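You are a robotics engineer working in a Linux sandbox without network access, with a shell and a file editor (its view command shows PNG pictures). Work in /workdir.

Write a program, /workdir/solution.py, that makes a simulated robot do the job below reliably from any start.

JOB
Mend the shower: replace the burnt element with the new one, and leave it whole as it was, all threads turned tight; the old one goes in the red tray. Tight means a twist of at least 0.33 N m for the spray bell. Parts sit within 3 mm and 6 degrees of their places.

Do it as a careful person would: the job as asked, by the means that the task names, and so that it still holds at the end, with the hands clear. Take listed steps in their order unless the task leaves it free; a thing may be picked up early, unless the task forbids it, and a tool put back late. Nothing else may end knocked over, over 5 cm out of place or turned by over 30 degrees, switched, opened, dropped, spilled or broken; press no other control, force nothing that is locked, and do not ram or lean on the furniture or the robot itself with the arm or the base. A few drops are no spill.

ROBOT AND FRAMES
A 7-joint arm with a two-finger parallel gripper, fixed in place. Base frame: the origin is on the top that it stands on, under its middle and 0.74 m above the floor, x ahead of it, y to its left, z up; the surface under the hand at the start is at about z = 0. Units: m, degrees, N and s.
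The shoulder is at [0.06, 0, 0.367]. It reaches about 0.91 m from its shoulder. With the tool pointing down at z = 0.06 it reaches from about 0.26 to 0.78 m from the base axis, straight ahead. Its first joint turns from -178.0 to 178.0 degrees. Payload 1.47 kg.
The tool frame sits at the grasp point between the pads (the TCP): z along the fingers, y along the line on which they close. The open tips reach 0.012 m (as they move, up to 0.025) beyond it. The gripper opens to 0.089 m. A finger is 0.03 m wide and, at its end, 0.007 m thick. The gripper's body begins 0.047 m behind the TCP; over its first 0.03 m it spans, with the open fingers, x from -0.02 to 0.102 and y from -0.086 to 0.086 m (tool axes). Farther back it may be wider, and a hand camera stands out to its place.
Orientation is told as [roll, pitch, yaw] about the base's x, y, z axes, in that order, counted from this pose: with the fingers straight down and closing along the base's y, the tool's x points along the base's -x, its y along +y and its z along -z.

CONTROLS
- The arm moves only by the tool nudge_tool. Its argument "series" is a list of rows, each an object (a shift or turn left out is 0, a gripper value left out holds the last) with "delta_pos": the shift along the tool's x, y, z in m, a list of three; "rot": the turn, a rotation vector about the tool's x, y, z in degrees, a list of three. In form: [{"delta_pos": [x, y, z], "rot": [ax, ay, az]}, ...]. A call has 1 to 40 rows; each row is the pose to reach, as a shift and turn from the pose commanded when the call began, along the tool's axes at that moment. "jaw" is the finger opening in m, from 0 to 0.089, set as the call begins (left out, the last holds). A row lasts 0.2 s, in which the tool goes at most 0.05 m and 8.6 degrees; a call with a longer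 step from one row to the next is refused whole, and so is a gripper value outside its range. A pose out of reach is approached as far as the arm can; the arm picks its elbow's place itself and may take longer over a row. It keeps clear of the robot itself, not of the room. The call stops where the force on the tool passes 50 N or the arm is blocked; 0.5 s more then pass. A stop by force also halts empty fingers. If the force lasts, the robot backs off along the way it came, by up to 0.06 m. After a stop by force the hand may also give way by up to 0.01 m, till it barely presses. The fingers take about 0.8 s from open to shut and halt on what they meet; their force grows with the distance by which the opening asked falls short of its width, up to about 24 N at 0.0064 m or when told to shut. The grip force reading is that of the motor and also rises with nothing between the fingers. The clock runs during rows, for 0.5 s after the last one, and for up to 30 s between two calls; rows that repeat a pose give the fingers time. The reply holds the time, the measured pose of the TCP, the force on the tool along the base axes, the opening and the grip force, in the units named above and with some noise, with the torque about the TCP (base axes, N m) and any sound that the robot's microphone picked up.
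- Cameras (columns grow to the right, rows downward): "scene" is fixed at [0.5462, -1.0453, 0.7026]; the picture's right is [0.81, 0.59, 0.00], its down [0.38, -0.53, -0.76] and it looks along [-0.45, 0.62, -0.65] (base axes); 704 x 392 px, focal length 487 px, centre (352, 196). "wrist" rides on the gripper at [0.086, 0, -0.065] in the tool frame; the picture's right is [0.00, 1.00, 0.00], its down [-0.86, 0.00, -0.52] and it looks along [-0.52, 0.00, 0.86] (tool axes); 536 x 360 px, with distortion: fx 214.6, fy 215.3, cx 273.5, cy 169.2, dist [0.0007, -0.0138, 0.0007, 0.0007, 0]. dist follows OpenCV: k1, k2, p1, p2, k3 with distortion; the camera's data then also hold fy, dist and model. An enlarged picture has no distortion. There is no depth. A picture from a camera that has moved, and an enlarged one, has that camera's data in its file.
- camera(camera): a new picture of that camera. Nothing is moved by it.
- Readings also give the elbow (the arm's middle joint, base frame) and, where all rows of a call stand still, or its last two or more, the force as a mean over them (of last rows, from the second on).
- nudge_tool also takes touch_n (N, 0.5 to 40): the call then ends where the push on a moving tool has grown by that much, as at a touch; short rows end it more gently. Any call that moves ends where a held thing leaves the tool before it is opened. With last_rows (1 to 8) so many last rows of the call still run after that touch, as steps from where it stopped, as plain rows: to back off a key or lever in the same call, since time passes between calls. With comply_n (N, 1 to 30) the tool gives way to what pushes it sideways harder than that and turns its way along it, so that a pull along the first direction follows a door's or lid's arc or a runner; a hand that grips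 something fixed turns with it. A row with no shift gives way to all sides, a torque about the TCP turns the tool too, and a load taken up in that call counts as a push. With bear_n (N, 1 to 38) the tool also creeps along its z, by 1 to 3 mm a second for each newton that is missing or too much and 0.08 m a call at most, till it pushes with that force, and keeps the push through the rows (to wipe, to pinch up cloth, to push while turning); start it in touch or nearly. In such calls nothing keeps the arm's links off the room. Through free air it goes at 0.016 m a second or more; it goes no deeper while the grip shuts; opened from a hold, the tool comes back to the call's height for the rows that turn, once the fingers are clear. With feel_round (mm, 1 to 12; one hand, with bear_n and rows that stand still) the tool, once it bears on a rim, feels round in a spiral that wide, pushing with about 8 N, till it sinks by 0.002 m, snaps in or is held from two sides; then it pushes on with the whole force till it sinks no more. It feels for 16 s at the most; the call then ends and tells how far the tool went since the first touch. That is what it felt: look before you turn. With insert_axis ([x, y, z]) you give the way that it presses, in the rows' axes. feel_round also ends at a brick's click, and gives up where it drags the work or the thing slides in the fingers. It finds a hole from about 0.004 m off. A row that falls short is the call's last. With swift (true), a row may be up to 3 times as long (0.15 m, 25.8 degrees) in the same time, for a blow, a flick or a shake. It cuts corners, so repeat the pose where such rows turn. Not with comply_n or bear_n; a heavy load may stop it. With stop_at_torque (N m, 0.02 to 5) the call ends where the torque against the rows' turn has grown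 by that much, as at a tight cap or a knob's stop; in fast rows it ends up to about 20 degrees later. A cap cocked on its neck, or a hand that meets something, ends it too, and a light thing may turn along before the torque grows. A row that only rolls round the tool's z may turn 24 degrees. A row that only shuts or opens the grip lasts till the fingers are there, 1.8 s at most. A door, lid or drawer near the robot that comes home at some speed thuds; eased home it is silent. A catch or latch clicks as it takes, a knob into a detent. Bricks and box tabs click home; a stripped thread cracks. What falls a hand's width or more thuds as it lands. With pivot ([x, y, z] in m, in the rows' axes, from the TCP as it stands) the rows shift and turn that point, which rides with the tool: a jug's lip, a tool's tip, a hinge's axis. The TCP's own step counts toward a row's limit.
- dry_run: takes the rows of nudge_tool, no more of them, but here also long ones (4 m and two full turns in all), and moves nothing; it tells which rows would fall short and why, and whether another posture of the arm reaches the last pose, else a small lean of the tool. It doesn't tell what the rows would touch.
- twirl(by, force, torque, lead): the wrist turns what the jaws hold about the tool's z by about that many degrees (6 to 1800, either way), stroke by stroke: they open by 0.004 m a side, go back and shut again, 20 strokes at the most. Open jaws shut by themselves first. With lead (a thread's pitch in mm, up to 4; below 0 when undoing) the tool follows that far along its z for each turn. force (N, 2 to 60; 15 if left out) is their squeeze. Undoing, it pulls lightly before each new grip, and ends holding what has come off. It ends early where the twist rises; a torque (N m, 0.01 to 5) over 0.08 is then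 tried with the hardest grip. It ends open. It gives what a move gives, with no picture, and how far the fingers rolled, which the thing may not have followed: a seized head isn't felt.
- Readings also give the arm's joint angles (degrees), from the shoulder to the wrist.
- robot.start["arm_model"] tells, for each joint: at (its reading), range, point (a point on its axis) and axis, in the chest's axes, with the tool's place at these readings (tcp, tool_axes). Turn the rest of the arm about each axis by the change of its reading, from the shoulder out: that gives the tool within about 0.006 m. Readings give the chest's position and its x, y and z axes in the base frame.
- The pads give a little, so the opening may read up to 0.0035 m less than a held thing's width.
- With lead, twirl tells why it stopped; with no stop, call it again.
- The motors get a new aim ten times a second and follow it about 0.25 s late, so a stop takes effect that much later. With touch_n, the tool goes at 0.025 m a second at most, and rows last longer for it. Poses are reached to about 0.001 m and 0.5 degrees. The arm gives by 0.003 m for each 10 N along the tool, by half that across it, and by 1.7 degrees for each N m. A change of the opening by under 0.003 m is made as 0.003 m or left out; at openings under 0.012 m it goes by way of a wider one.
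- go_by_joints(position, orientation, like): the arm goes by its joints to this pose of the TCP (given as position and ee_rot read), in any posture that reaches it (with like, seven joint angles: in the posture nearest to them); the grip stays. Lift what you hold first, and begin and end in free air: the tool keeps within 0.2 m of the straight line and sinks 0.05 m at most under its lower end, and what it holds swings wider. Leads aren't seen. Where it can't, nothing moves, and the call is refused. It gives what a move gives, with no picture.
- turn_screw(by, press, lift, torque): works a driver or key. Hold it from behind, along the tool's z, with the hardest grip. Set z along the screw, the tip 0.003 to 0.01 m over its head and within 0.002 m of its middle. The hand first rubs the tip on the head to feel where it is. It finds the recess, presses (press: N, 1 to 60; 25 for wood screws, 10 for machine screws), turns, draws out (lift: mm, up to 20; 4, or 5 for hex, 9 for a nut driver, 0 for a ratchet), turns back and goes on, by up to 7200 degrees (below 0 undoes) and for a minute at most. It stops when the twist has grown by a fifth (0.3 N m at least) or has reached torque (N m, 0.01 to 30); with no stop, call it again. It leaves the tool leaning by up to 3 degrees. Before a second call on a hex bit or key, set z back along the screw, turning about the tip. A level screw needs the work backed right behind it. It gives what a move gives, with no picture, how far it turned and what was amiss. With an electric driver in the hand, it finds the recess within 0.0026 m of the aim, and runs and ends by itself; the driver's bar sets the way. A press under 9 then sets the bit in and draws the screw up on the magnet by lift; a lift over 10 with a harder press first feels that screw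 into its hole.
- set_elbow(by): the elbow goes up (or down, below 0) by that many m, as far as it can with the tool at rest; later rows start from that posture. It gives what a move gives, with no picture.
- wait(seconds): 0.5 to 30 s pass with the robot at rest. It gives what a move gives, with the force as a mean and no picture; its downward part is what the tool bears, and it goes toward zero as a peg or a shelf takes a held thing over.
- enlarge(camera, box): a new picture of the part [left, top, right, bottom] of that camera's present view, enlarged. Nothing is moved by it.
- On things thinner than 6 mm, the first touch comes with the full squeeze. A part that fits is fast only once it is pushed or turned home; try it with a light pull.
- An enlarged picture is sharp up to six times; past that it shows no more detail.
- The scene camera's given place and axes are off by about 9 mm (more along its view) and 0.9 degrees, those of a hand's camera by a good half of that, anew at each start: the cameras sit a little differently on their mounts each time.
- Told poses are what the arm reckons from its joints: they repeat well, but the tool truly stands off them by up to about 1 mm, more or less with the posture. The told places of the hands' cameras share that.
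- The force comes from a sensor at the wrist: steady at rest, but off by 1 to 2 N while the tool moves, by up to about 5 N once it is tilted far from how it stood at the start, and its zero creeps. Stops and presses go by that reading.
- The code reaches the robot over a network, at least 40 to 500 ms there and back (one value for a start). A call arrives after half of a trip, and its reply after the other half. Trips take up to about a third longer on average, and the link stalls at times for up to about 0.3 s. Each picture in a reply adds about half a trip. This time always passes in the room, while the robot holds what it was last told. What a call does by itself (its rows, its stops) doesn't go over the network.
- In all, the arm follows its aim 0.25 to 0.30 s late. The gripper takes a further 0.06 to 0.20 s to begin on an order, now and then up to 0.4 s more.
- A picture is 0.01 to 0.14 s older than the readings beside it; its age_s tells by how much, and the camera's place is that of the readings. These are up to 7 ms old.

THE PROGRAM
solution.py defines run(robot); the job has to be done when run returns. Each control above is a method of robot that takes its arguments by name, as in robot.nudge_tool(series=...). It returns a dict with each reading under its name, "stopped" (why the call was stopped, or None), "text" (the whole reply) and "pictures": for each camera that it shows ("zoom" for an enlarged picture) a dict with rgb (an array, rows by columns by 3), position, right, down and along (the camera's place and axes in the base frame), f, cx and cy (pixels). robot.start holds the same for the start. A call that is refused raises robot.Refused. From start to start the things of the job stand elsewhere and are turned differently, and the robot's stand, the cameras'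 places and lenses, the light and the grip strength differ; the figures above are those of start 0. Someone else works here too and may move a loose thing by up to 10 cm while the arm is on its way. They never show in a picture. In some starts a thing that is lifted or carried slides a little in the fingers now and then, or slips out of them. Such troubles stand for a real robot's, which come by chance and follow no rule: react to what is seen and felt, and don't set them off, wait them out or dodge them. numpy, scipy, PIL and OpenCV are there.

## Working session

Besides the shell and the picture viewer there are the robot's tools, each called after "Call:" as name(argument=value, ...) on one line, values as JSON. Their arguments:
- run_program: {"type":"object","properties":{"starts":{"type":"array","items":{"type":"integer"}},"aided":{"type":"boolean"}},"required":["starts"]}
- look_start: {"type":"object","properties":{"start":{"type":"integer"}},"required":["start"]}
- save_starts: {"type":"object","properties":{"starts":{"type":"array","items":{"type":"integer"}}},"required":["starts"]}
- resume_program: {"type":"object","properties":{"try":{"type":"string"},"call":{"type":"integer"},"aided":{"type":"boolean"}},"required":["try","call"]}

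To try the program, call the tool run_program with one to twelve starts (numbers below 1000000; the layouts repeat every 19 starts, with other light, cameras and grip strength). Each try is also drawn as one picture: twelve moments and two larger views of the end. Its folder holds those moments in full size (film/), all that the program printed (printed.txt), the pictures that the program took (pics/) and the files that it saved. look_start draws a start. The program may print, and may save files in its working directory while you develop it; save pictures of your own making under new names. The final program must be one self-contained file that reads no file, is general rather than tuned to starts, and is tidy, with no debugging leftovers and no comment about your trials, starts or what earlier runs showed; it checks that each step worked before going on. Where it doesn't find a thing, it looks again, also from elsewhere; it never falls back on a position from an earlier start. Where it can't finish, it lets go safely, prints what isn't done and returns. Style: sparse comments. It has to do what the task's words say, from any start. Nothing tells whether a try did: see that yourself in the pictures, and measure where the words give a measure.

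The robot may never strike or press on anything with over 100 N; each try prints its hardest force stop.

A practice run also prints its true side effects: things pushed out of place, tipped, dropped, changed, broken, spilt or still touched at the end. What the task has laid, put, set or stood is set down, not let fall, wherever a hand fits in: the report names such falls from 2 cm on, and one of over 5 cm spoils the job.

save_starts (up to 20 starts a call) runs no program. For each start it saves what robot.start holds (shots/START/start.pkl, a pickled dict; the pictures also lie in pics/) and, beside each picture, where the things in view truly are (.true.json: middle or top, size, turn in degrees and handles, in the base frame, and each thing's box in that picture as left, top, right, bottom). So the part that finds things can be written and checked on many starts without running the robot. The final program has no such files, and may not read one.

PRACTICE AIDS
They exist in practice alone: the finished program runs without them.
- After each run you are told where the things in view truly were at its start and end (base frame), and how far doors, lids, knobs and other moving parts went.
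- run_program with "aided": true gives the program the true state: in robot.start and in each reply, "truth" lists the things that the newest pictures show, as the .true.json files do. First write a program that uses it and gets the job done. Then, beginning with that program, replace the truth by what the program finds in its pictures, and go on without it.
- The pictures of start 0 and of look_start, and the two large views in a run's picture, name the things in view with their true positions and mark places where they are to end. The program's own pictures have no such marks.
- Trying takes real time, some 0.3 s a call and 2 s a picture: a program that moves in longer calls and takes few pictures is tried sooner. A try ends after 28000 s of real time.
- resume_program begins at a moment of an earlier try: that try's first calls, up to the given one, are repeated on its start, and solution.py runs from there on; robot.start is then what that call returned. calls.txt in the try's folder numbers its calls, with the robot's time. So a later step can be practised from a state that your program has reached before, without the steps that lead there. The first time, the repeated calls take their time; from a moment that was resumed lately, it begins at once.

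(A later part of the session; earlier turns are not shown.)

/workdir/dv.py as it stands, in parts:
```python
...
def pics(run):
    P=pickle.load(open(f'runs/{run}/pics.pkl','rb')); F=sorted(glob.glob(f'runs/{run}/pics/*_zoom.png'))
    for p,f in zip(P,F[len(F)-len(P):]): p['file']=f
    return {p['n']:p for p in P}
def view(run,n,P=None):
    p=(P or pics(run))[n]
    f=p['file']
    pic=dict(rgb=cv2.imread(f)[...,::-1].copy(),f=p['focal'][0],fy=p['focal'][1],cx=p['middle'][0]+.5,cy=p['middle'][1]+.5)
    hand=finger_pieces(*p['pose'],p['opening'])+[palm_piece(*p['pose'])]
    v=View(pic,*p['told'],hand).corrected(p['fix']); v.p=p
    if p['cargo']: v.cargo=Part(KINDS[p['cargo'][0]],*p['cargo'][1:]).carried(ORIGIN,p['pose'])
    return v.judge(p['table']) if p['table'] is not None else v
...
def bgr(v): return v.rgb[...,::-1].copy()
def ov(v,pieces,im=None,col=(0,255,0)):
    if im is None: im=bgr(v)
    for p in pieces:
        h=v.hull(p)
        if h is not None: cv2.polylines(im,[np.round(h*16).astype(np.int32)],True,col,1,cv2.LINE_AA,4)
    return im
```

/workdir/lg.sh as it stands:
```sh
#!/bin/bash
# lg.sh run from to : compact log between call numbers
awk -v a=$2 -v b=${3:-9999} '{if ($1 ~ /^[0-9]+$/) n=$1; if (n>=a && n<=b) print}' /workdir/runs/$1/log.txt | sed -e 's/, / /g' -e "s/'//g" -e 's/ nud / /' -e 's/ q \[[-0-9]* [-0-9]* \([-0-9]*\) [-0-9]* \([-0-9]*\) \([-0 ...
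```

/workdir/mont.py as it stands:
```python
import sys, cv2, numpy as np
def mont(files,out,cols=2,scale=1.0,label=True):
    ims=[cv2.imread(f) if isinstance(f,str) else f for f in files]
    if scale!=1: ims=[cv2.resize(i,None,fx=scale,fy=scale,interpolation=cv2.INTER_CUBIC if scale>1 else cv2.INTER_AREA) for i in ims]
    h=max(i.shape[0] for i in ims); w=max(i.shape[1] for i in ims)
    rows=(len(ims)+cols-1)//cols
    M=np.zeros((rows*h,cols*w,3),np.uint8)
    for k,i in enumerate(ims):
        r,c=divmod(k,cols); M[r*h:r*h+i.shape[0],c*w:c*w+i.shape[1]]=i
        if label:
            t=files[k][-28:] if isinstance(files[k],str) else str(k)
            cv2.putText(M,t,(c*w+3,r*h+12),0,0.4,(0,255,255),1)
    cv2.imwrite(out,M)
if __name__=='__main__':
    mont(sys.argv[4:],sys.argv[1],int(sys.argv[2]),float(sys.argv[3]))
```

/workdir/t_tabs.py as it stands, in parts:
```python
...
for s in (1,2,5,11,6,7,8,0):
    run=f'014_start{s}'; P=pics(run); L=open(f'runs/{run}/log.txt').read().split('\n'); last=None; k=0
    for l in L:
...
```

View /workdir/v/tabs.png

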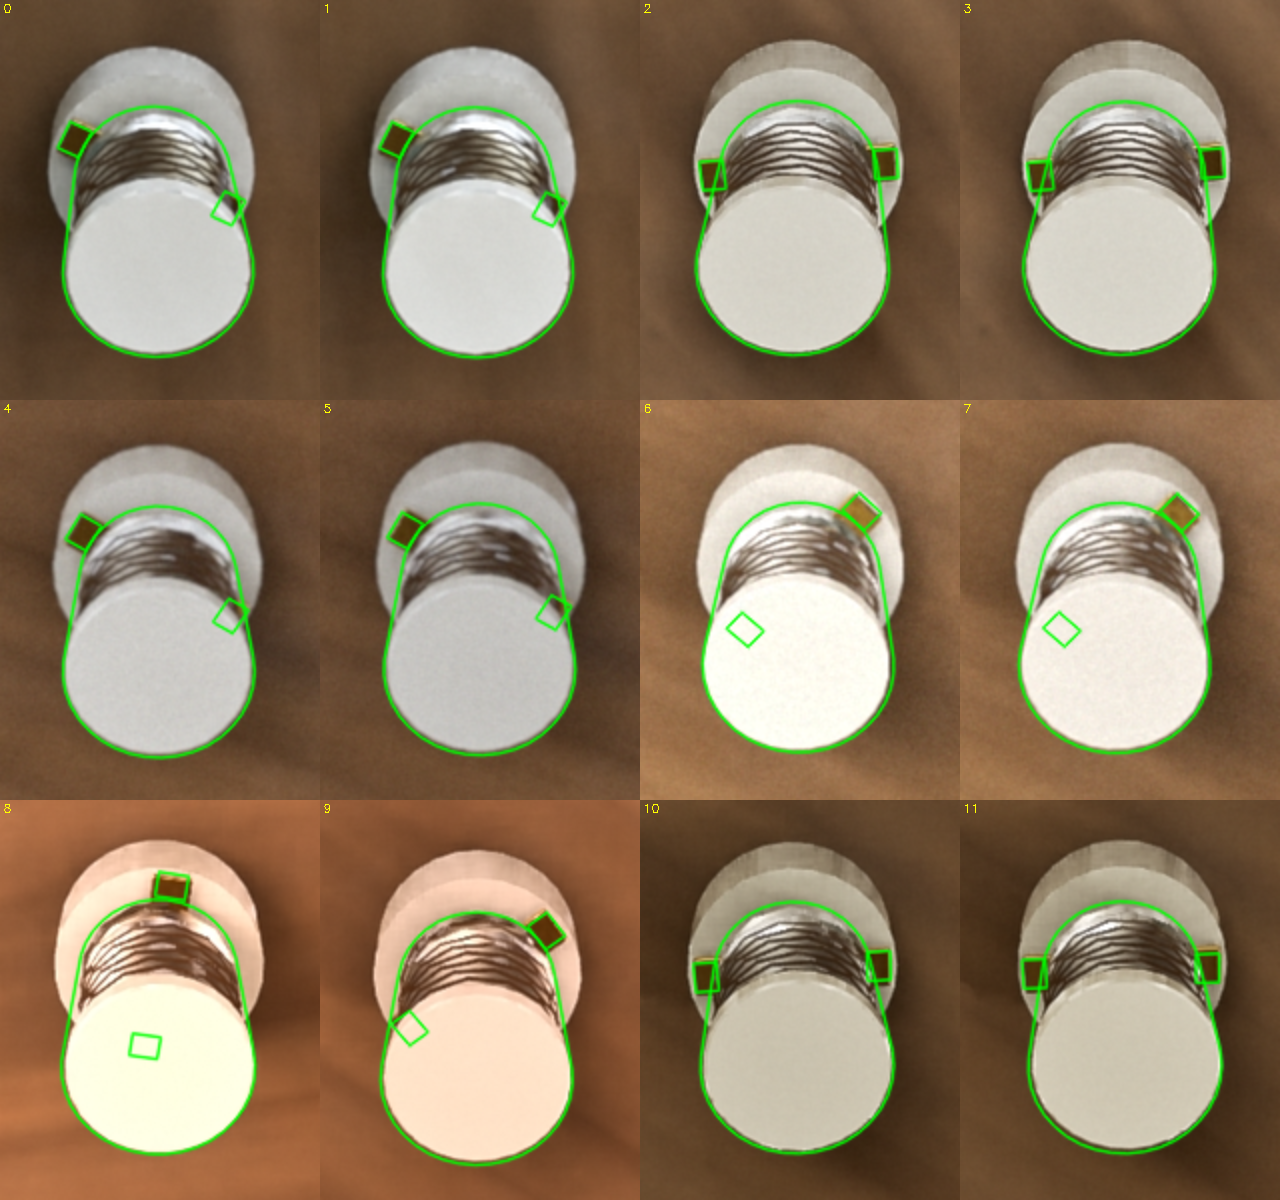

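```bash
cd /workdir && cat runs/014_start3/printed.txt | head; W=150 ./lg.sh 014_start3 0 30; python3 - <<'E'
from dv import *
P=pics('014_start3'); print(list(P))
ims=[bgr(view('014_start3',n,P)) for n in list(P)[:9]]
mont(ims,'v/a.png',3,0.8)
E
```

```text
[22s c16] SETBACK in calibrate the spray holes don't form their pattern 
[46s c33] SETBACK in calibrate the spray holes don't form their pattern 
[70s c50] SETBACK in calibrate the spray holes don't form their pattern 
failed <bound method _trace.<locals>.g of <<run_path>.Repair object at 0x7fe7651ad010>>
>> attempt .
>> survey
1 1.0 2  [0.4163 -0.2835 0.4144] [0.1 0.0 0.1] F [0.0 0.03 0.01] T 0.0 o 0.0889 q -11,0,77,142 
<< spot_showers ([ 0.2972 -0.3687  0.    ])
>> sight_shower [ 0.2972 -0.3687  0.    ]
2 2.9 6  [0.2968 -0.3689 0.33] [-0.1 0.2 2.8] F [0.1 0.4 0.2] T 0.0 o 0.0889 q -21,-2,63,122 
3 enlarge {camera: wrist box: [0 0 536 360]}
<< spot_showers ([ 0.2882 -0.3447  0.    ])
4 enlarge {camera: wrist box: [237 79 351 156]}
5 7.3 17  [0.2877 -0.3449 0.3302] [0.0 0.0 123.7] F [0.1 0.3 0.2] T 0.0 o 0.0889 q -29,-6,63,5 
6 enlarge {camera: wrist box: [0 0 536 360]}
7 enlarge {camera: wrist box: [216 85 329 161]}
8 11.5 16  [0.2883 -0.3453 0.3295] [0.0 0.2 -116.7] F [-0.2 0.2 -0.3] T 0.0 o 0.0889 q -41,-10,63,-111 
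9 enlarge {camera: wrist box: [0 0 536 360]}
10 enlarge {camera: wrist box: [216 86 329 161]}
<< sight_shower ((.,.,.),(.,.,.))
<< calibrate ([-0.0004  0.0021 -0.003   0.0004  0.0001 -0.0008],[ 0.2901 -0.3454  0.148 ])
11 13.8 6  [0.2898 -0.3458 0.1852] [-0.1 -0.2 -116.3] F [0.3 0.0 0.3] T 0.0 o 0.0889 q -45,5,37,-123 
12 enlarge {camera: wrist box: [185 138 363 257]}
13 18.1 17  [0.2903 -0.3454 0.185] [0.0 -0.3 123.7] F [0.2 0.2 -0.1] T 0.0 o 0.0889 q -56,8,38,-6 
14 enlarge {camera: wrist box: [185 139 363 258]}
15 22.3 17  [0.2903 -0.346 0.1848] [0.1 0.1 3.5] F [-0.2 0.1 0.1] T 0.0 o 0.0889 q -75,21,40,103 
16 enlarge {camera: wrist box: [185 139 364 258]}
## SETBACK in calibrate the spray holes dont form their pattern 
17 23.9 4  [0.2893 -0.3456 0.2349] [0.1 0.0 3.6] F [-0.2 0.5 0.1] T 0.01 o 0.0889 q -102,17,48,106 
>> survey
18 25.8 6  [0.2903 -0.3455 0.3299] [0.1 0.1 3.6] F [0.1 0.0 -0.3] T 0.0 o 0.0889 q -118,22,66,101 
<< spot_showers ([ 0.2972 -0.3687  0.    ])
>> sight_shower [ 0.2972 -0.3687  0.    ]
19 26.9 2  [0.2973 -0.3692 0.3298] [0.2 0.1 2.7] F [-0.1 0.2 -0.4] T 0.0 o 0.0889 q -111,17,65,105 
20 enlarge {camera: wrist box: [0 0 536 360]}
<< spot_showers ([ 0.2912 -0.3477  0.    ])
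21 enlarge {camera: wrist box: [235 80 347 156]}
22 31.3 17  [0.291 -0.3477 0.3301] [0.1 0.1 123.7] F [0.2 0.3 0.2] T 0.01 o 0.0889 q -132,12,63,-10 
23 enlarge {camera: wrist box: [0 0 536 360]}
24 enlarge {camera: wrist box: [217 85 328 159]}
25 35.7 17  [0.2909 -0.3478 0.3302] [0.1 -0.1 -116.5] F [-0.2 0.4 0.6] T 0.0 o 0.0889 q -144,8,63,-126 
26 enlarge {camera: wrist box: [0 0 536 360]}
27 enlarge {camera: wrist box: [218 84 329 159]}
<< sight_shower ((.,.,.),(.,.,.))
<< calibrate ([-0.0003  0.0023 -0.004   0.0002 -0.0001  0.    ],[ 0.2902 -0.3455  0.148 ])
28 37.9 6  [0.2899 -0.3452 0.1847] [0.1 -0.1 -116.6] F [0.0 0.1 0.2] T 0.0 o 0.0889 q -137,-5,37,-116 
29 enlarge {camera: wrist box: [186 139 362 258]}
30 42.1 17  [0.2902 -0.3459 0.1854] [0.1 0.1 123.5] F [-0.1 0.4 0.0] T 0.0 o 0.0889 q -141,-4,37,3 
[3, 4, 6, 7, 9, 10, 12, 14, 16, 20, 21, 23, 24, 26, 27, 29, 31, 33, 37, 38, 40, 41, 43, 44, 46, 48, 50]
```

View /workdir/v/a.png

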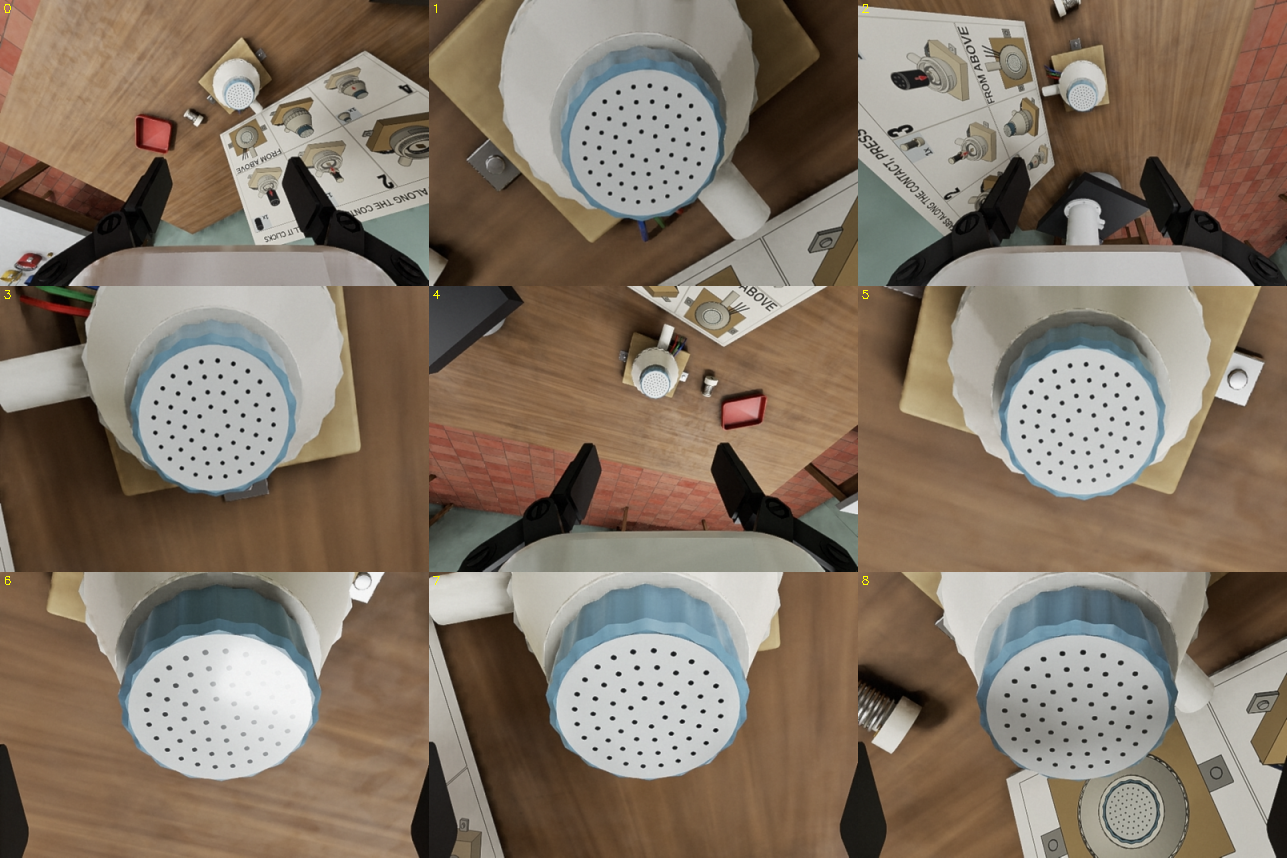

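```bash
cd /workdir && python3 - <<'E'
from dv import *
ims=[]
for s in (0,4,6,7,8,9):
    run=f'014_start{s}'; P=pics(run)
    for n,p in P.items():
        if p['cargo']:
            v=view(run,n,P); im=ov(v,v.cargo.pieces); cv2.putText(im,f's{s} n{n}',(5,350),0,0.8,(0,0,255),2); ims.append(im)
print(len(ims))
mont(ims,'v/a.png',6,0.5)
E
ls v | head -50; cat runs/014_start*/printed.txt | grep -i slip
```

```text
36
a.png
b.png
tabs.png
[217s c119] SETBACK in upright the new element slipped out of the fingers <new element [ -79.9 -480.1   65.1] t95 h133>
[218s c119] SETBACK in upright the new element slipped out of the fingers <new element [ -17.6 -498.3   65.4] t96 h170>
[248s c140] SETBACK in cover_on the cover slipped out of the fingers <cover [ 460.9 -460.4   58.4] t0 h138>
```

View /workdir/v/a.png

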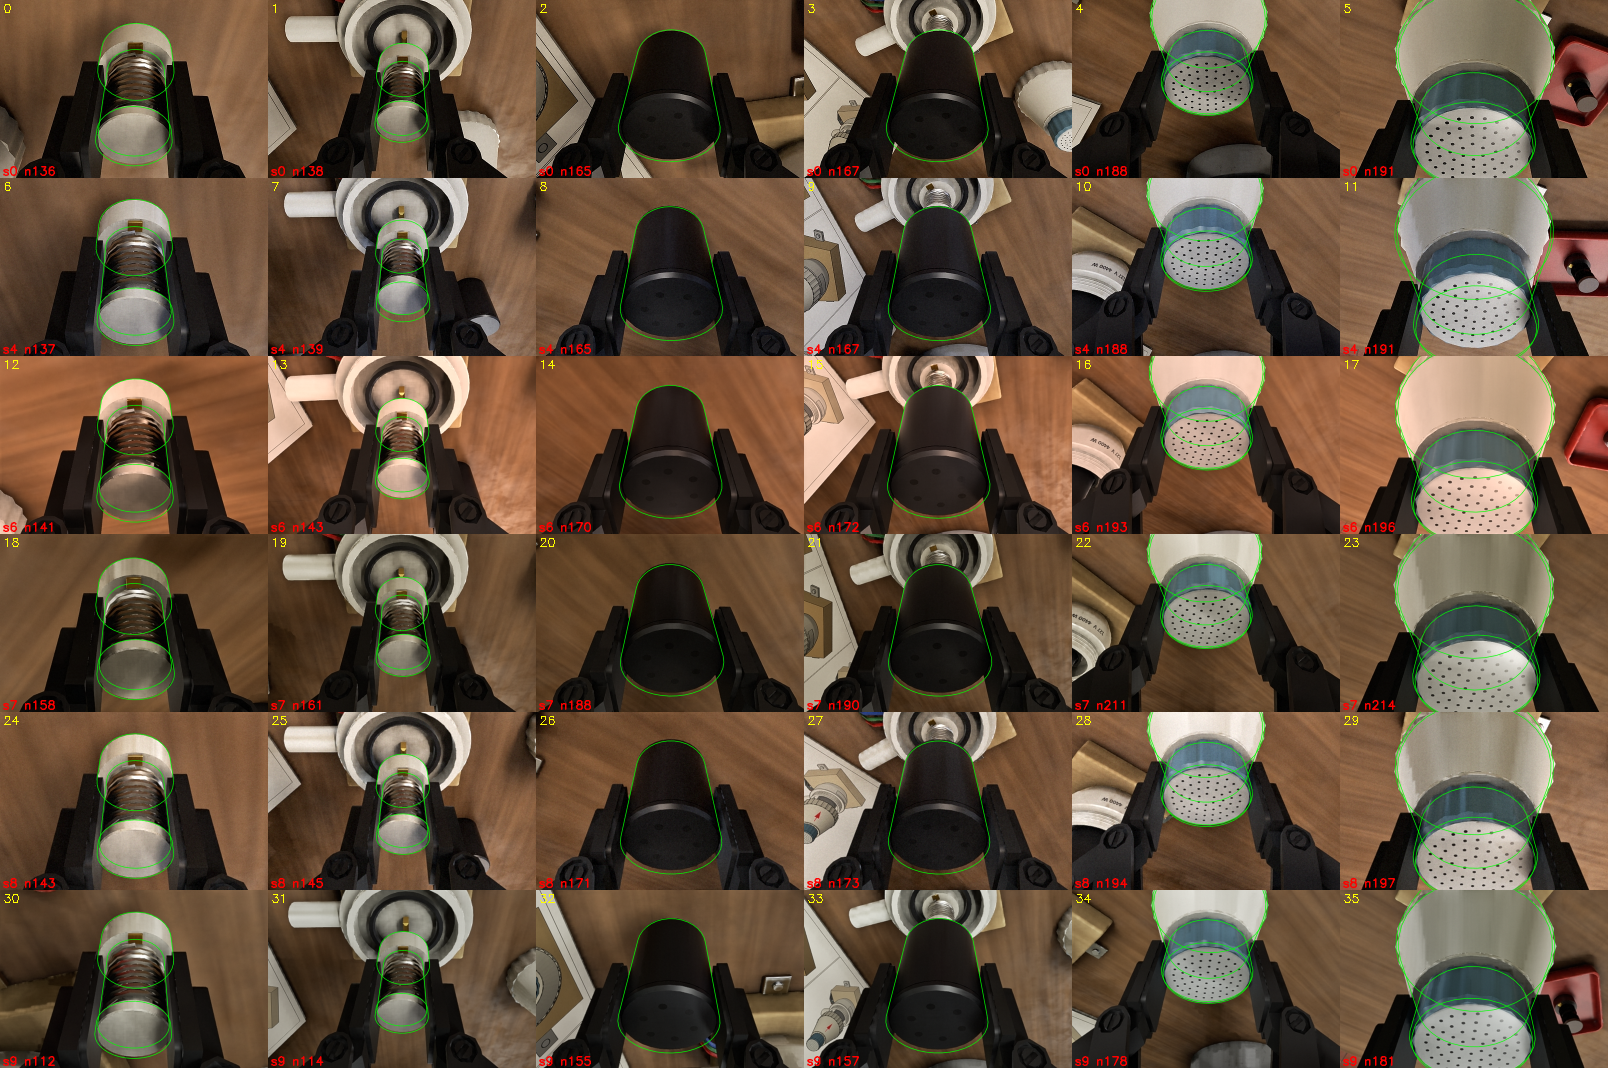

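```bash
cd /workdir && python3 - <<'E'
from dv import *
ims=[]
for s,n in ((4,188),(4,191),(0,191),(7,158),(7,161),(8,143)):
    run=f'014_start{s}'; v=view(run,n); im=ov(v,v.cargo.pieces); ims.append(im)
mont(ims,'v/a.png',3,1)
P=pics('014_start3')
mont([bgr(view('014_start3',n,P))[::-1,::-1] for n in (3,6)],'v/b.png',2,1.5)
E
W=170 ./lg.sh 014_start4 184 200; W=170 ./lg.sh 014_start7 153 168
```

```text
184 342.4 2  [0.0398 -0.5805 0.1157] [0.1 -0.4 88.1] F [0.6 0.0 0.2] T 0.01 o 0.073 q -56,54,58,-31 
185 344.8 8 {touch_n: 6} [0.0398 -0.5801 0.0922] [0.1 -0.4 88.2] F [0.7 0.2 0.3] T 0.0 o 0.073 q -54,56,56,-32 
186 346.7 1 {jaw: 0.0} [0.0397 -0.58 0.0924] [0.1 -0.4 88.2] F [0.48 0.33 0.57] T 0.0 o 0.0518 q -54,56,56,-32 
<< take <grasp w0.0525 o0.072 c0.00 spin0 lean0>
187 348.3 4  [0.0402 -0.5799 0.1227] [0.1 -0.4 88.2] F [0.4 0.0 -0.5] T 0.01 o 0.0518 q -56,53,59,-31 
188 enlarge {camera: wrist box: [128 152 430 355]}
>> lower_onto 140.0000 0.1360 0.0830
>> travel ([ 0.1836 -0.4534  0.2284],.)
189 353.6 21  [0.1558 -0.4788 0.2281] [-0.4 -0.1 -146.4] F [0.7 0.1 -0.5] T 0.01 o 0.0518 q -55,19,51,-126 
190 355.4 5  [0.1839 -0.4533 0.2282] [0.0 0.0 -114.8] F [0.5 0.1 -0.4] T 0.0 o 0.0518 q -50,12,48,-148 
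191 enlarge {camera: wrist box: [166 122 390 273]}
192 359.8 16 {touch_n: 4} [0.1833 -0.4533 0.1806] [-0.1 0.0 -114.9] F [0.7 0.2 -0.4] T 0.0 o 0.0518 q -45,19,41,-154 
193 361.0 2 {touch_n: 4} [0.1846 -0.4538 0.175] [0.0 0.0 -114.9] F [0.8 0.4 -0.3] T 0.01 o 0.0518 q -44,20,41,-154 
194 362.3 9 {touch_n: 4} [0.1835 -0.4538 0.1731] [0.0 0.1 -114.9] F [0.8 0.5 0.5] T -0.04 o 0.0518 q -44,20,41,-154 S 3: touch; the commanded pose now lies on the rows li
<< lower_onto 0.0187
195 363.4 2  [0.1835 -0.4538 0.1731] [0.0 0.1 -114.9] F [-1.3 1.5 3.2] T 0.01 o 0.0518 q -44,20,41,-154 
196 370.8 25 {stop_at_torque: 0.15} [0.1848 -0.4533 0.1708] [0.0 0.0 -34.1] F [1.9 4.0 3.6] T 0.05 o 0.0518 q -82,64,67,96 
>> regrip_bell 140.0000
197 372.5 1 {jaw: 0.068} [0.1849 -0.4532 0.1708] [0.0 0.0 -34.1] F [0.52 0.3 0.27] T 0.01 o 0.0678 q -82,64,67,96 
198 376.1 14  [0.1844 -0.4534 0.169] [0.0 0.3 -104.4] F [0.4 0.1 0.2] T 0.01 o 0.0678 q -41,20,40,-164 
199 377.5 3  [0.1844 -0.4527 0.1706] [-0.3 0.1 -114.5] F [0.4 0.3 0.2] T 0.01 o 0.0678 q -43,20,40,-154 
200 379.4 1 {jaw: 0.0} [0.1842 -0.4523 0.1709] [-0.4 0.1 -114.5] F [0.41 0.45 0.39] T 0.0 o 0.0528 q -43,20,40,-154 
153 273.0 1 {jaw: 0.0445} [-0.0477 -0.492 0.099] [0.0 0.3 -9.4] F [-0.15 -0.03 0.4] T 0.01 o 0.0448 q -44,43,40,58 
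154 274.0 2  [-0.0485 -0.4921 0.0815] [-0.1 0.3 -10.4] F [-0.2 0.1 0.6] T 0.01 o 0.0448 q -42,45,38,57 
155 276.8 11 {touch_n: 6} [-0.049 -0.4918 0.0489] [-0.1 0.3 -10.4] F [0.0 0.0 0.4] T 0.01 o 0.0448 q -38,49,35,55 
156 278.5 1 {jaw: 0.0} [-0.049 -0.4918 0.0489] [-0.1 0.3 -10.4] F [-0.12 -0.01 0.42] T 0.01 o 0.0245 q -38,49,35,55 
<< take <grasp w0.0245 o0.044 c0.00 spin-88 lean0>
157 279.9 4  [-0.049 -0.4921 0.0783] [-0.1 0.3 -10.4] F [-0.1 0.1 -0.1] T 0.01 o 0.0245 q -42,45,38,57 
158 enlarge {camera: wrist box: [183 151 375 280]}
>> lower_onto 18.2435 0.0930 0.0760
>> travel ([ 0.2904 -0.488   0.1419],.)
159 284.8 21  [0.2726 -0.4883 0.1505] [0.3 -0.4 125.6] F [-0.3 -0.1 0.0] T 0.01 o 0.0245 q -21,14,42,-21 
160 286.0 3  [0.2915 -0.4883 0.1401] [0.2 -0.3 133.6] F [-0.3 0.0 0.2] T 0.01 o 0.0245 q -19,13,41,-27 
161 enlarge {camera: wrist box: [142 124 416 307]}
162 287.6 4 {touch_n: 4} [0.2904 -0.4873 0.1298] [0.2 -0.3 133.6] F [0.0 -0.1 0.2] T 0.01 o 0.0245 q -18,14,39,-27 
163 288.6 2 {touch_n: 4} [0.2905 -0.4887 0.125] [0.2 -0.3 133.6] F [-0.3 0.0 0.3] T 0.01 o 0.0245 q -18,14,39,-28 
164 290.5 7 {touch_n: 4} [0.2906 -0.4887 0.1124] [0.2 -0.3 133.6] F [0.0 0.3 1.1] T 0.0 o 0.0245 q -17,15,38,-28 S 7: touch; the commanded pose now lies on the rows line 
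<< lower_onto 0.0015
>> let_go 0.0300
165 291.5 1 {jaw: 0.042499999999999996} [0.2906 -0.4886 0.1123] [0.2 -0.3 133.6] F [-0.11 0.1 0.64] T 0.01 o 0.042 q -17,15,38,-28 
166 292.9 4  [0.2909 -0.4883 0.1424] [0.2 -0.3 133.6] F [-0.2 0.0 0.4] T 0.0 o 0.042 q -19,13,41,-27 
>> touch_top new element 18.2435
>> travel ([ 0.2901 -0.4877  0.1494],.)
167 294.1 3  [0.29 -0.4872 0.1491] [-0.1 0.1 133.6] F [0.0 0.0 0.5] T 0.0 o 0.042 q -19,13,41,-27 
168 295.5 1 {jaw: 0.0} [0.29 -0.4872 0.149] [-0.1 0.1 133.6] F [-0.1 0.06 0.47] T 0.0 o 0.0 q -19,13,41,-27 
```

View /workdir/v/a.png

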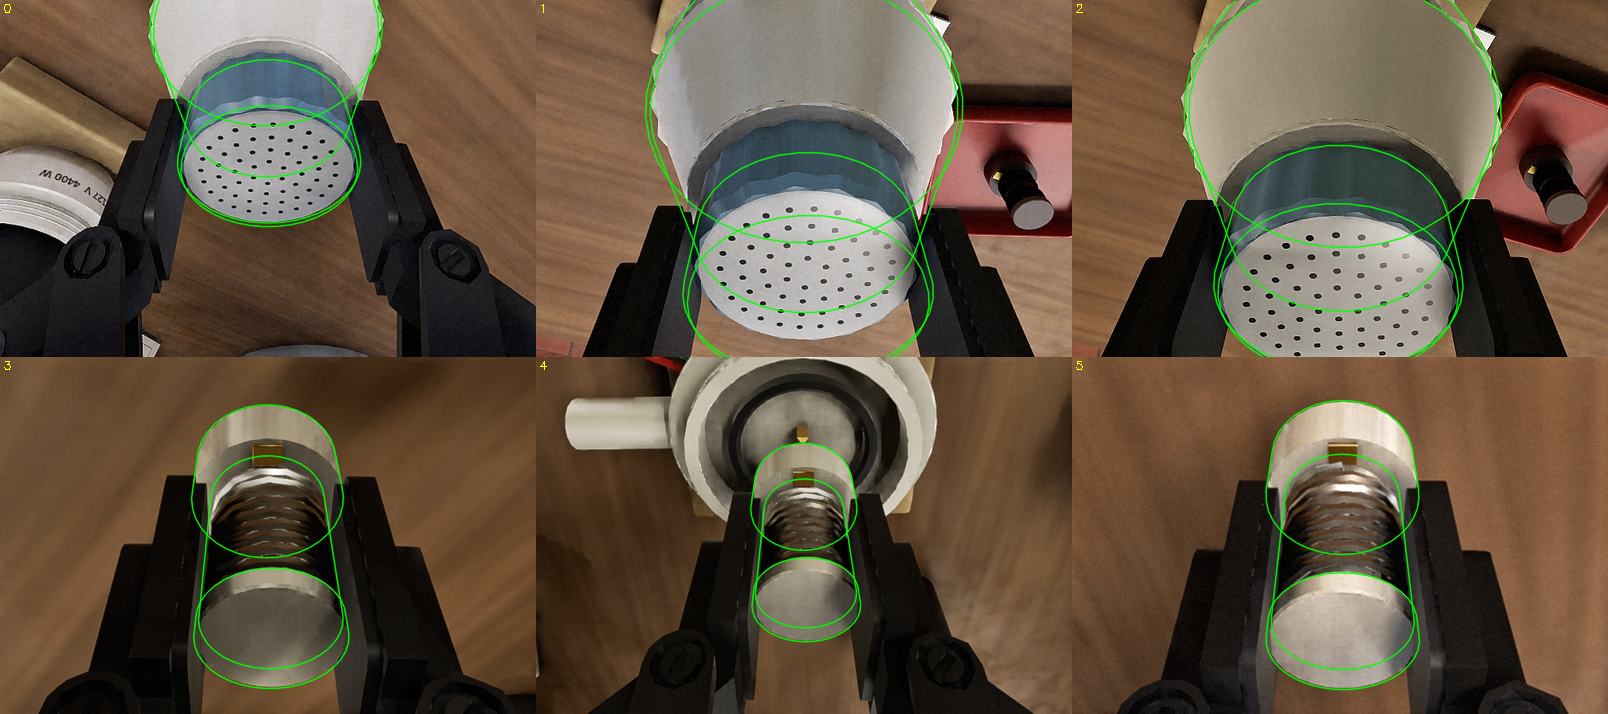

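```bash
cd /workdir && ls pics runs/00*/pics | head -80; cat runs/014_start4/printed.txt
```

```text
pics:

runs/002_start0/pics:
000_scene.json
000_scene.png
000_wrist.json
000_wrist.png
001_zoom.json
001_zoom.png
002_zoom.json
002_zoom.png
003_zoom.json
003_zoom.png
004_zoom.json
004_zoom.png
005_zoom.json
005_zoom.png
006_zoom.json
006_zoom.png
007_zoom.json
007_zoom.png
008_zoom.json
008_zoom.png
009_zoom.json
009_zoom.png

runs/003_start0/pics:
000_scene.json
000_scene.png
000_wrist.json
000_wrist.png
002_wrist.json
002_wrist.png
003_zoom.json
003_zoom.png
005_wrist.json
005_wrist.png
006_zoom.json
006_zoom.png
012_scene.json
012_scene.png
013_zoom.json
013_zoom.png

runs/004_start0/pics:
000_scene.json
000_scene.png
000_wrist.json
000_wrist.png
006_scene.json
006_scene.png
007_zoom.json
007_zoom.png
008_wrist.json
008_wrist.png
011_scene.json
011_scene.png
012_zoom.json
012_zoom.png

runs/005_start0/pics:
025_scene.json
025_scene.png
026_zoom.json
026_zoom.png
035_scene.json
035_scene.png
036_zoom.json
036_zoom.png
037_wrist.json
037_wrist.png
038_zoom.json
038_zoom.png

runs/006_start0/pics:
040_zoom.json
040_zoom.png
060_scene.json
060_scene.png
061_zoom.json
```

```bash
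cd /workdir && python3 mont.py v/a.png 3 0.75 runs/002_start0/pics/00[1-9]_zoom.png; python3 - <<'E'
from dv import *
P=pics('014_start4')
for n in (3,list(P)[-1]):
    for k,t in P[n]['truth'].items(): print(n,t)
E
```

```text
3 {'name': 'new element', 'centre': [0.348, -0.537, 0.015], 'size': [0.032, 0.032, 0.048], 'yaw': -110.0, 'tilt': 95, 'foot_top_z': [-0.003, 0.033]}
3 {'name': 'spray bell', 'centre': [0.184, -0.453, 0.105], 'size': [0.101, 0.101, 0.086], 'yaw': -45.0, 'tilt': 0, 'foot_top_z': [0.062, 0.148]}
3 {'name': 'scrap tray', 'top': [0.265, -0.631, 0.004], 'size': [0.114, 0.094], 'yaw': -26.0}
3 {'name': 'shower leaflet', 'centre': [0.357, -0.264, 0.133], 'size': [0.42, 0.193, 0.265], 'yaw': -61.0, 'tilt': 0, 'foot_top_z': [0.0, 0.265]}
3 {'name': 'red tray', 'centre': [0.265, -0.631, 0.011], 'size': [0.12, 0.1, 0.022], 'yaw': -26.0, 'tilt': 0, 'foot_top_z': [0.0, 0.022]}
191 {'name': 'new element', 'centre': [0.184, -0.453, 0.086], 'size': [0.032, 0.032, 0.048], 'yaw': -44.0, 'tilt': 0, 'foot_top_z': [0.062, 0.11]}
191 {'name': 'spray bell', 'centre': [0.185, -0.452, 0.17], 'size': [0.101, 0.101, 0.086], 'yaw': 122.0, 'tilt': 1, 'foot_top_z': [0.126, 0.213]}
191 {'name': 'scrap tray', 'top': [0.265, -0.631, 0.004], 'size': [0.114, 0.094], 'yaw': -26.0}
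191 {'name': 'shower leaflet', 'centre': [0.357, -0.264, 0.133], 'size': [0.42, 0.193, 0.265], 'yaw': -61.0, 'tilt': 0, 'foot_top_z': [0.0, 0.265]}
191 {'name': 'red tray', 'centre': [0.265, -0.631, 0.011], 'size': [0.12, 0.1, 0.022], 'yaw': -26.0, 'tilt': 0, 'foot_top_z': [0.0, 0.022]}
191 {'name': 'heating chamber cover', 'centre': [0.184, -0.453, 0.09], 'size': [0.046, 0.046, 0.056], 'yaw': -55.0, 'tilt': 0, 'foot_top_z': [0.062, 0.118]}
191 {'name': 'burnt element', 'centre': [0.263, -0.632, 0.028], 'size': [0.032, 0.032, 0.048], 'yaw': -45.0, 'tilt': 0, 'foot_top_z': [0.004, 0.052]}
```

View /workdir/v/a.png

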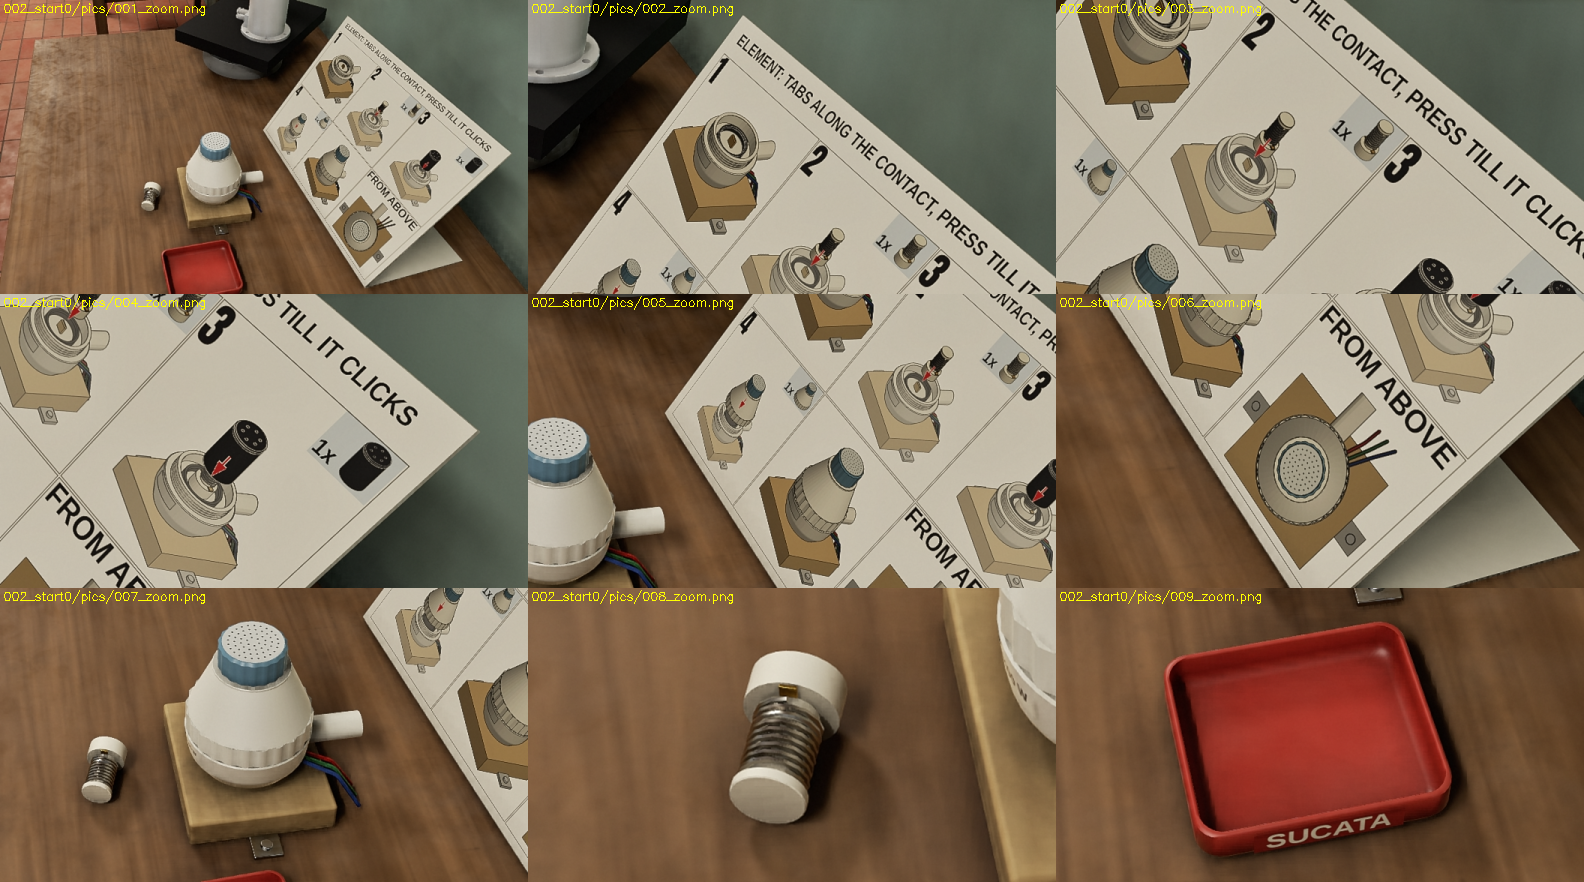

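```bash
cd /workdir && grep -n "SETBACK\|ENDED" runs/014_start10/log.txt | head; W=165 ./lg.sh 014_start10 92 122 | grep -v "^>> travel\|^>> glance\|<< glance"; echo; W=150 ./lg.sh 014_start9 90 108 | grep -v "^>> travel\|^>> glance\|<< glance"
```

```text
221:## SETBACK in take the new element keeps moving 
288:## SETBACK in travel the arm didn't get where it was sent: out of reach 
293:## SETBACK in travel the arm didn't get where it was sent: out of reach 
295:## SETBACK in attempt the arm didn't get where it was sent: out of reach 
296:## ENDED Setback("the arm didn't get where it was sent: out of reach")
92 197.0 11  [0.5734 0.2761 0.1248] [0.2 0.0 -151.8] F [-0.1 0.4 0.0] T 0.01 o 0.0421 q 0,0,42,0 
93 enlarge {camera: wrist box: [212 145 319 216]}
<< fit_blade ([0.5735 0.2758 0.    ],42.0000,0.8118)
>> upright new element
>> find new element
>> hover [0.5264 0.3467 0.024 ] 0.1300 <new element [526.4 346.7  14.9] t96 h18> <spray bell [360.2 299.2  41.7] t0 h0> <cover [500.8 480.1  27.9] t0 h58> <burnt ele
94 199.0 1 {jaw: 0.089} [0.5734 0.2756 0.1249] [0.2 0.0 -151.8] F [-0.27 0.41 -0.33] T 0.01 o 0.0883 q 0,0,42,0 
95 200.8 5  [0.526 0.3468 0.1531] [-0.1 -0.1 -143.1] F [-0.2 0.5 -0.4] T 0.0 o 0.0883 q 3,-2,46,1 
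96 enlarge {camera: wrist box: [0 0 536 360]}
<< fit_part (<new element [526.4 346.5  14.9] t96 h18>,0.7865)
<< fit_part (<new element [-83.5 581.1  14.9] t96 h-150>,0.3370)
<< fit_part (<new element [-76.7 591.1  14.9] t96 h-168>,0.3728)
<< fit_part (<new element [ 132.  -243.5   24. ] t180 h-0>,0.4435)
<< fit_part (<new element [ 144.2 -260.4   24. ] t180 h-0>,0.3921)
>> inspect <new element [526.4 346.5  14.9] t96 h18>
97 enlarge {camera: wrist box: [188 84 346 190]}
<< fit_part (<new element [526.4 346.5  14.9] t96 h16>,0.7817)
<< inspect <new element [526.4 346.5  14.9] t96 h16>
<< find <new element [526.4 346.5  14.9] t96 h16>
>> take <new element [526.4 346.5  14.9] t96 h16> .
98 205.8 10  [0.4654 0.3286 0.075] [0.2 29.9 -163.0] F [-0.8 0.6 -0.2] T -0.06 o 0.0883 q -37,-26,-16,60 
>> inspect <new element [526.4 346.5  14.9] t96 h16>
99 enlarge {camera: wrist box: [156 61 374 208]}
<< fit_part (<new element [526.4 346.5  14.9] t96 h15>,0.8423)
<< inspect <new element [526.4 346.5  14.9] t96 h15>
100 208.7 4  [0.4813 0.3342 0.0791] [0.1 15.2 -164.8] F [-0.2 0.8 -0.4] T -0.03 o 0.0883 q -1,-27,11,48 
>> inspect <new element [526.4 346.5  14.9] t96 h15>
101 enlarge {camera: wrist box: [147 58 380 214]}
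<< fit_part (<new element [526.4 346.   14.9] t96 h16>,0.8529)
<< inspect <new element [526.4 346.   14.9] t96 h16>
102 211.5 4  [0.4651 0.328 0.0753] [-0.1 29.9 -163.4] F [-0.5 0.4 -0.4] T -0.04 o 0.0883 q -40,-34,-16,68 
>> inspect <new element [526.4 346.   14.9] t96 h16>
103 enlarge {camera: wrist box: [156 61 374 207]}
<< fit_part (<new element [526.4 346.   14.9] t96 h15>,0.8316)
<< inspect <new element [526.4 346.   14.9] t96 h15>
## SETBACK in take the new element keeps moving 
104 214.3 4  [0.4652 0.3276 0.1251] [-0.1 29.9 -163.4] F [-0.3 0.7 -0.5] T -0.06 o 0.0883 q -40,-36,-8,65 
>> element_in
105 216.6 7  [0.5733 0.2759 0.1245] [-0.1 -0.2 -151.6] F [-0.2 0.2 -0.6] T 0.01 o 0.0883 q 15,-13,44,8 
106 enlarge {camera: wrist box: [212 144 319 216]}
<< fit_blade ([0.5735 0.2757 0.    ],41.2500,0.8123)
>> upright new element
>> find new element
>> hover [0.5264 0.346  0.024 ] 0.1300 <new element [526.4 346.   14.9] t96 h15> <spray bell [360.2 299.2  41.7] t0 h0> <cover [500.8 480.1  27.9] t0 h58> <burnt ele
107 218.8 5  [0.5255 0.3461 0.1539] [0.0 0.0 -143.3] F [-0.5 0.4 -0.1] T 0.01 o 0.0883 q 19,-14,47,9 
108 enlarge {camera: wrist box: [0 0 536 360]}
<< fit_part (<new element [525.5 347.   14.9] t96 h18>,0.7932)
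<< fit_part (<new element [-80.6 592.   14.9] t96 h-162>,0.4084)
<< fit_part (<new element [-79.9 593.   14.9] t96 h-165>,0.3720)
<< fit_part (<new element [  52.6 -335.9   14.9] t96 h111>,0.4852)
<< fit_part (<new element [ 139.5 -260.9   24. ] t180 h-0>,0.3842)
>> inspect <new element [525.5 347.   14.9] t96 h18>
109 enlarge {camera: wrist box: [187 84 344 189]}
<< fit_part (<new element [526.  347.   14.9] t96 h16>,0.7884)
<< inspect <new element [526.  347.   14.9] t96 h16>
<< find <new element [526.  347.   14.9] t96 h16>
>> take <new element [526.  347.   14.9] t96 h16> .
110 223.8 10  [0.4645 0.3287 0.0751] [0.2 30.0 -163.0] F [-0.5 0.6 -0.6] T -0.06 o 0.0883 q -53,-65,-22,103 
>> inspect <new element [526.  347.   14.9] t96 h16>
111 enlarge {camera: wrist box: [156 61 374 207]}
<< fit_part (<new element [526.  347.   14.9] t96 h16>,0.8671)
<< inspect <new element [526.  347.   14.9] t96 h16>
>> close_on <new element [526.  347.   14.9] t96 h16> <grasp w0.032 o0.041 c2.08 spin-22 lean30>
112 226.7 1 {jaw: 0.041} [0.4645 0.3285 0.0751] [0.1 29.9 -163.0] F [-0.53 0.67 -0.63] T -0.06 o 0.0416 q -53,-65,-22,103 
113 227.8 2  [0.4734 0.3314 0.0597] [0.1 29.9 -163.0] F [-0.7 0.4 -0.7] T -0.04 o 0.0412 q -52,-63,-24,103 
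114 230.8 11 {touch_n: 6} [0.4895 0.3364 0.0321] [0.1 30.0 -163.0] F [-0.5 0.4 -0.6] T -0.04 o 0.0412 q -50,-60,-25,102 
115 232.1 1 {jaw: 0.0} [0.4894 0.3364 0.032] [0.1 30.0 -163.0] F [-0.63 0.45 -0.54] T -0.04 o 0.032 q -50,-60,-25,102 
<< take <grasp w0.032 o0.041 c2.08 spin-22 lean30>
116 233.7 4  [0.4898 0.3361 0.0631] [0.1 29.9 -163.0] F [-0.5 0.4 -1.2] T -0.04 o 0.032 q -49,-68,-21,105 
>> lay_out
>> set_down ([0.3725 0.4402 0.032 ],.)
117 239.9 20  [0.371 0.4396 0.0539] [-0.1 30.0 -31.2] F [0.1 0.0 -0.6] T 0.0 o 0.032 q -23,-126,-77,52 
118 242.6 11 {touch_n: 3.0} [0.3711 0.4387 0.0319] [-0.3 30.0 -31.2] F [0.2 -0.1 0.5] T 0.04 o 0.032 q -25,-124,-79,56 S 10: touch; the commanded pose now lies on th
>> let_go
119 244.0 1 {jaw: 0.05} [0.3711 0.4394 0.0318] [-0.1 30.0 -31.2] F [0.32 0.18 -0.1] T 0.04 o 0.0497 q -25,-124,-79,56 
120 246.0 6  [0.393 0.4257 0.0751] [-0.2 30.0 -31.2] F [0.0 0.2 -0.4] T 0.01 o 0.0497 q -28,-122,-84,56 
>> find new element
>> hover [0.3384 0.4583 0.024 ] 0.1300 <spray bell [360.2 299.2  41.7] t0 h0> <cover [500.8 480.1  27.9] t0 h58> <burnt element [403.2 105.2  27.7] t0 h-152> <new el
121 247.4 1 {jaw: 0.089} [0.3929 0.4258 0.0749] [-0.2 30.0 -31.2] F [-0.08 0.19 -0.36] T 0.01 o 0.0883 q -28,-122,-84,56 
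122 251.4 16  [0.3386 0.4591 0.1537] [0.2 0.1 -121.2] F [-0.5 0.2 -0.4] T 0.01 o 0.0883 q -52,-130,-71,153 

90 176.4 6  [0.3801 -0.6219 0.1065] [-0.1 0.1 118.6] F [0.0 0.2 0.0] T 0.0 o 0.0422 q -6,6,61,-4 
<< attempt True
>> attempt .
>> element_in
91 179.3 10  [0.2887 -0.4166 0.1256] [-0.1 0.1 118.6] F [0.1 0.0 0.1] T -0.01 o 0.0422 q -8,5,31,-4 
92 enlarge {camera: wrist box: [218 154 321 223]}
<< fit_blade ([ 0.2891 -0.4178  0.    ],135.0000,0.8318)
>> upright new element
>> find new element
>> hover [ 0.2219 -0.5491  0.024 ] 0.1300 <new element [ 221.9 -549.1   14.9] t96 h-123> <spray bell [  79.2 -459.9   42.3] t0 h119> <cover [ 460.  -4
93 181.2 1 {jaw: 0.089} [0.2892 -0.4167 0.1252] [0.3 0.0 118.5] F [-0.03 0.08 -0.05] T -0.01 o 0.0884 q -8,5,31,-3 
94 183.4 7  [0.2217 -0.5485 0.1543] [0.2 0.1 106.5] F [0.0 0.0 -0.3] T 0.01 o 0.0884 q -13,9,45,-6 
95 enlarge {camera: wrist box: [0 0 536 360]}
<< fit_part (<new element [ 220.7 -548.1   14.9] t96 h-123>,0.8791)
<< fit_part (<new element [281.6 252.8  14.9] t96 h141>,0.3303)
>> inspect <new element [ 220.7 -548.1   14.9] t96 h-123>
96 enlarge {camera: wrist box: [195 95 348 197]}
<< fit_part (<new element [ 221.2 -548.6   14.9] t96 h-123>,0.9536)
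<< inspect <new element [ 221.2 -548.6   14.9] t96 h-123>
<< find <new element [ 221.2 -548.6   14.9] t96 h-123>
>> take <new element [ 221.2 -548.6   14.9] t96 h-123> .
97 187.5 12  [0.216 -0.5553 0.0786] [0.2 0.0 57.1] F [0.0 0.2 0.0] T 0.0 o 0.0884 q -18,20,39,35 
>> inspect <new element [ 221.2 -548.6   14.9] t96 h-123>
98 enlarge {camera: wrist box: [162 127 374 269]}
<< fit_part (<new element [ 253.2 -448.6   24. ] t0 h-0>,0.0304)
## SETBACK in take the part is no longer where it was seen 
99 189.4 4  [0.2164 -0.5553 0.1293] [0.1 0.1 57.2] F [0.0 0.4 0.0] T 0.0 o 0.0884 q -21,18,44,37 
>> element_in
100 192.2 10  [0.2891 -0.4165 0.1255] [0.2 0.0 118.7] F [-0.1 0.3 0.0] T 0.01 o 0.0884 q -10,6,31,-4 
101 enlarge {camera: wrist box: [218 154 321 223]}
<< fit_blade ([ 0.2895 -0.4178  0.    ],134.2500,0.8342)
>> upright new element
>> find new element
>> hover [ 0.2212 -0.5486  0.024 ] 0.1300 <new element [ 221.2 -548.6   14.9] t96 h-123> <spray bell [  79.2 -459.9   42.3] t0 h119> <cover [ 460.  -4
102 194.8 7  [0.2213 -0.5481 0.1544] [0.1 0.0 106.4] F [-0.1 0.0 0.0] T 0.0 o 0.0884 q -12,9,45,-6 
103 enlarge {camera: wrist box: [0 0 536 360]}
<< fit_part (<new element [ 286.2 -567.5   24. ] t0 h-0>,0.8562)
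<< fit_part (<new element [282.5 248.3  14.9] t96 h141>,0.3418)
>> inspect <new element [ 286.2 -567.5   24. ] t0 h-0>
104 enlarge {camera: wrist box: [121 53 295 170]}
<< fit_part (<new element [ 285.7 -568.    24. ] t0 h-0>,0.9410)
<< inspect <new element [ 285.7 -568.    24. ] t0 h-0>
<< find <new element [ 285.7 -568.    24. ] t0 h-0>
<< upright <new element [ 285.7 -568.    24. ] t0 h-0>
>> take <new element [ 285.7 -568.    24. ] t0 h-0> .
>> tab_grasps <new element [ 285.7 -568.    24. ] t0 h-0>
<< tab_heading -62.2430
<< tab_grasps (<grasp w0.0245 o0.044 c0.00 spin6 lean0>,<grasp w0.0245 o0.044 c0.00 spin-174 lean0>)
105 197.9 7  [0.2852 -0.5671 0.0991] [0.1 -0.1 117.7] F [-0.2 0.1 0.0] T 0.0 o 0.0884 q -8,8,44,-11 
>> inspect <new element [ 285.7 -568.    24. ] t0 h-0>
106 enlarge {camera: wrist box: [167 110 372 248]}
<< fit_part (<new element [ 286.2 -569.    24. ] t0 h-0>,0.9311)
<< inspect <new element [ 286.2 -569.    24. ] t0 h-0>
>> tab_grasps <new element [ 286.2 -569.    24. ] t0 h-0>
<< tab_heading -61.0711
<< tab_grasps (<grasp w0.0245 o0.044 c0.00 spin7 lean0>,<grasp w0.0245 o0.044 c0.00 spin-173 lean0>)
>> close_on <new element [ 286.2 -569.    24. ] t0 h-0> <grasp w0.0245 o0.044 c0.00 spin7 lean0>
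107 200.0 1 {jaw: 0.0445} [0.2851 -0.5672 0.0994] [0.1 -0.1 117.7] F [-0.16 0.09 -0.09] T 0.0 o 0.0448 q -8,8,44,-11 
108 201.1 2  [0.2853 -0.5681 0.0812] [0.1 -0.1 118.7] F [-0.1 0.2 0.1] T 0.0 o 0.0448 q -8,9,42,-12 
```

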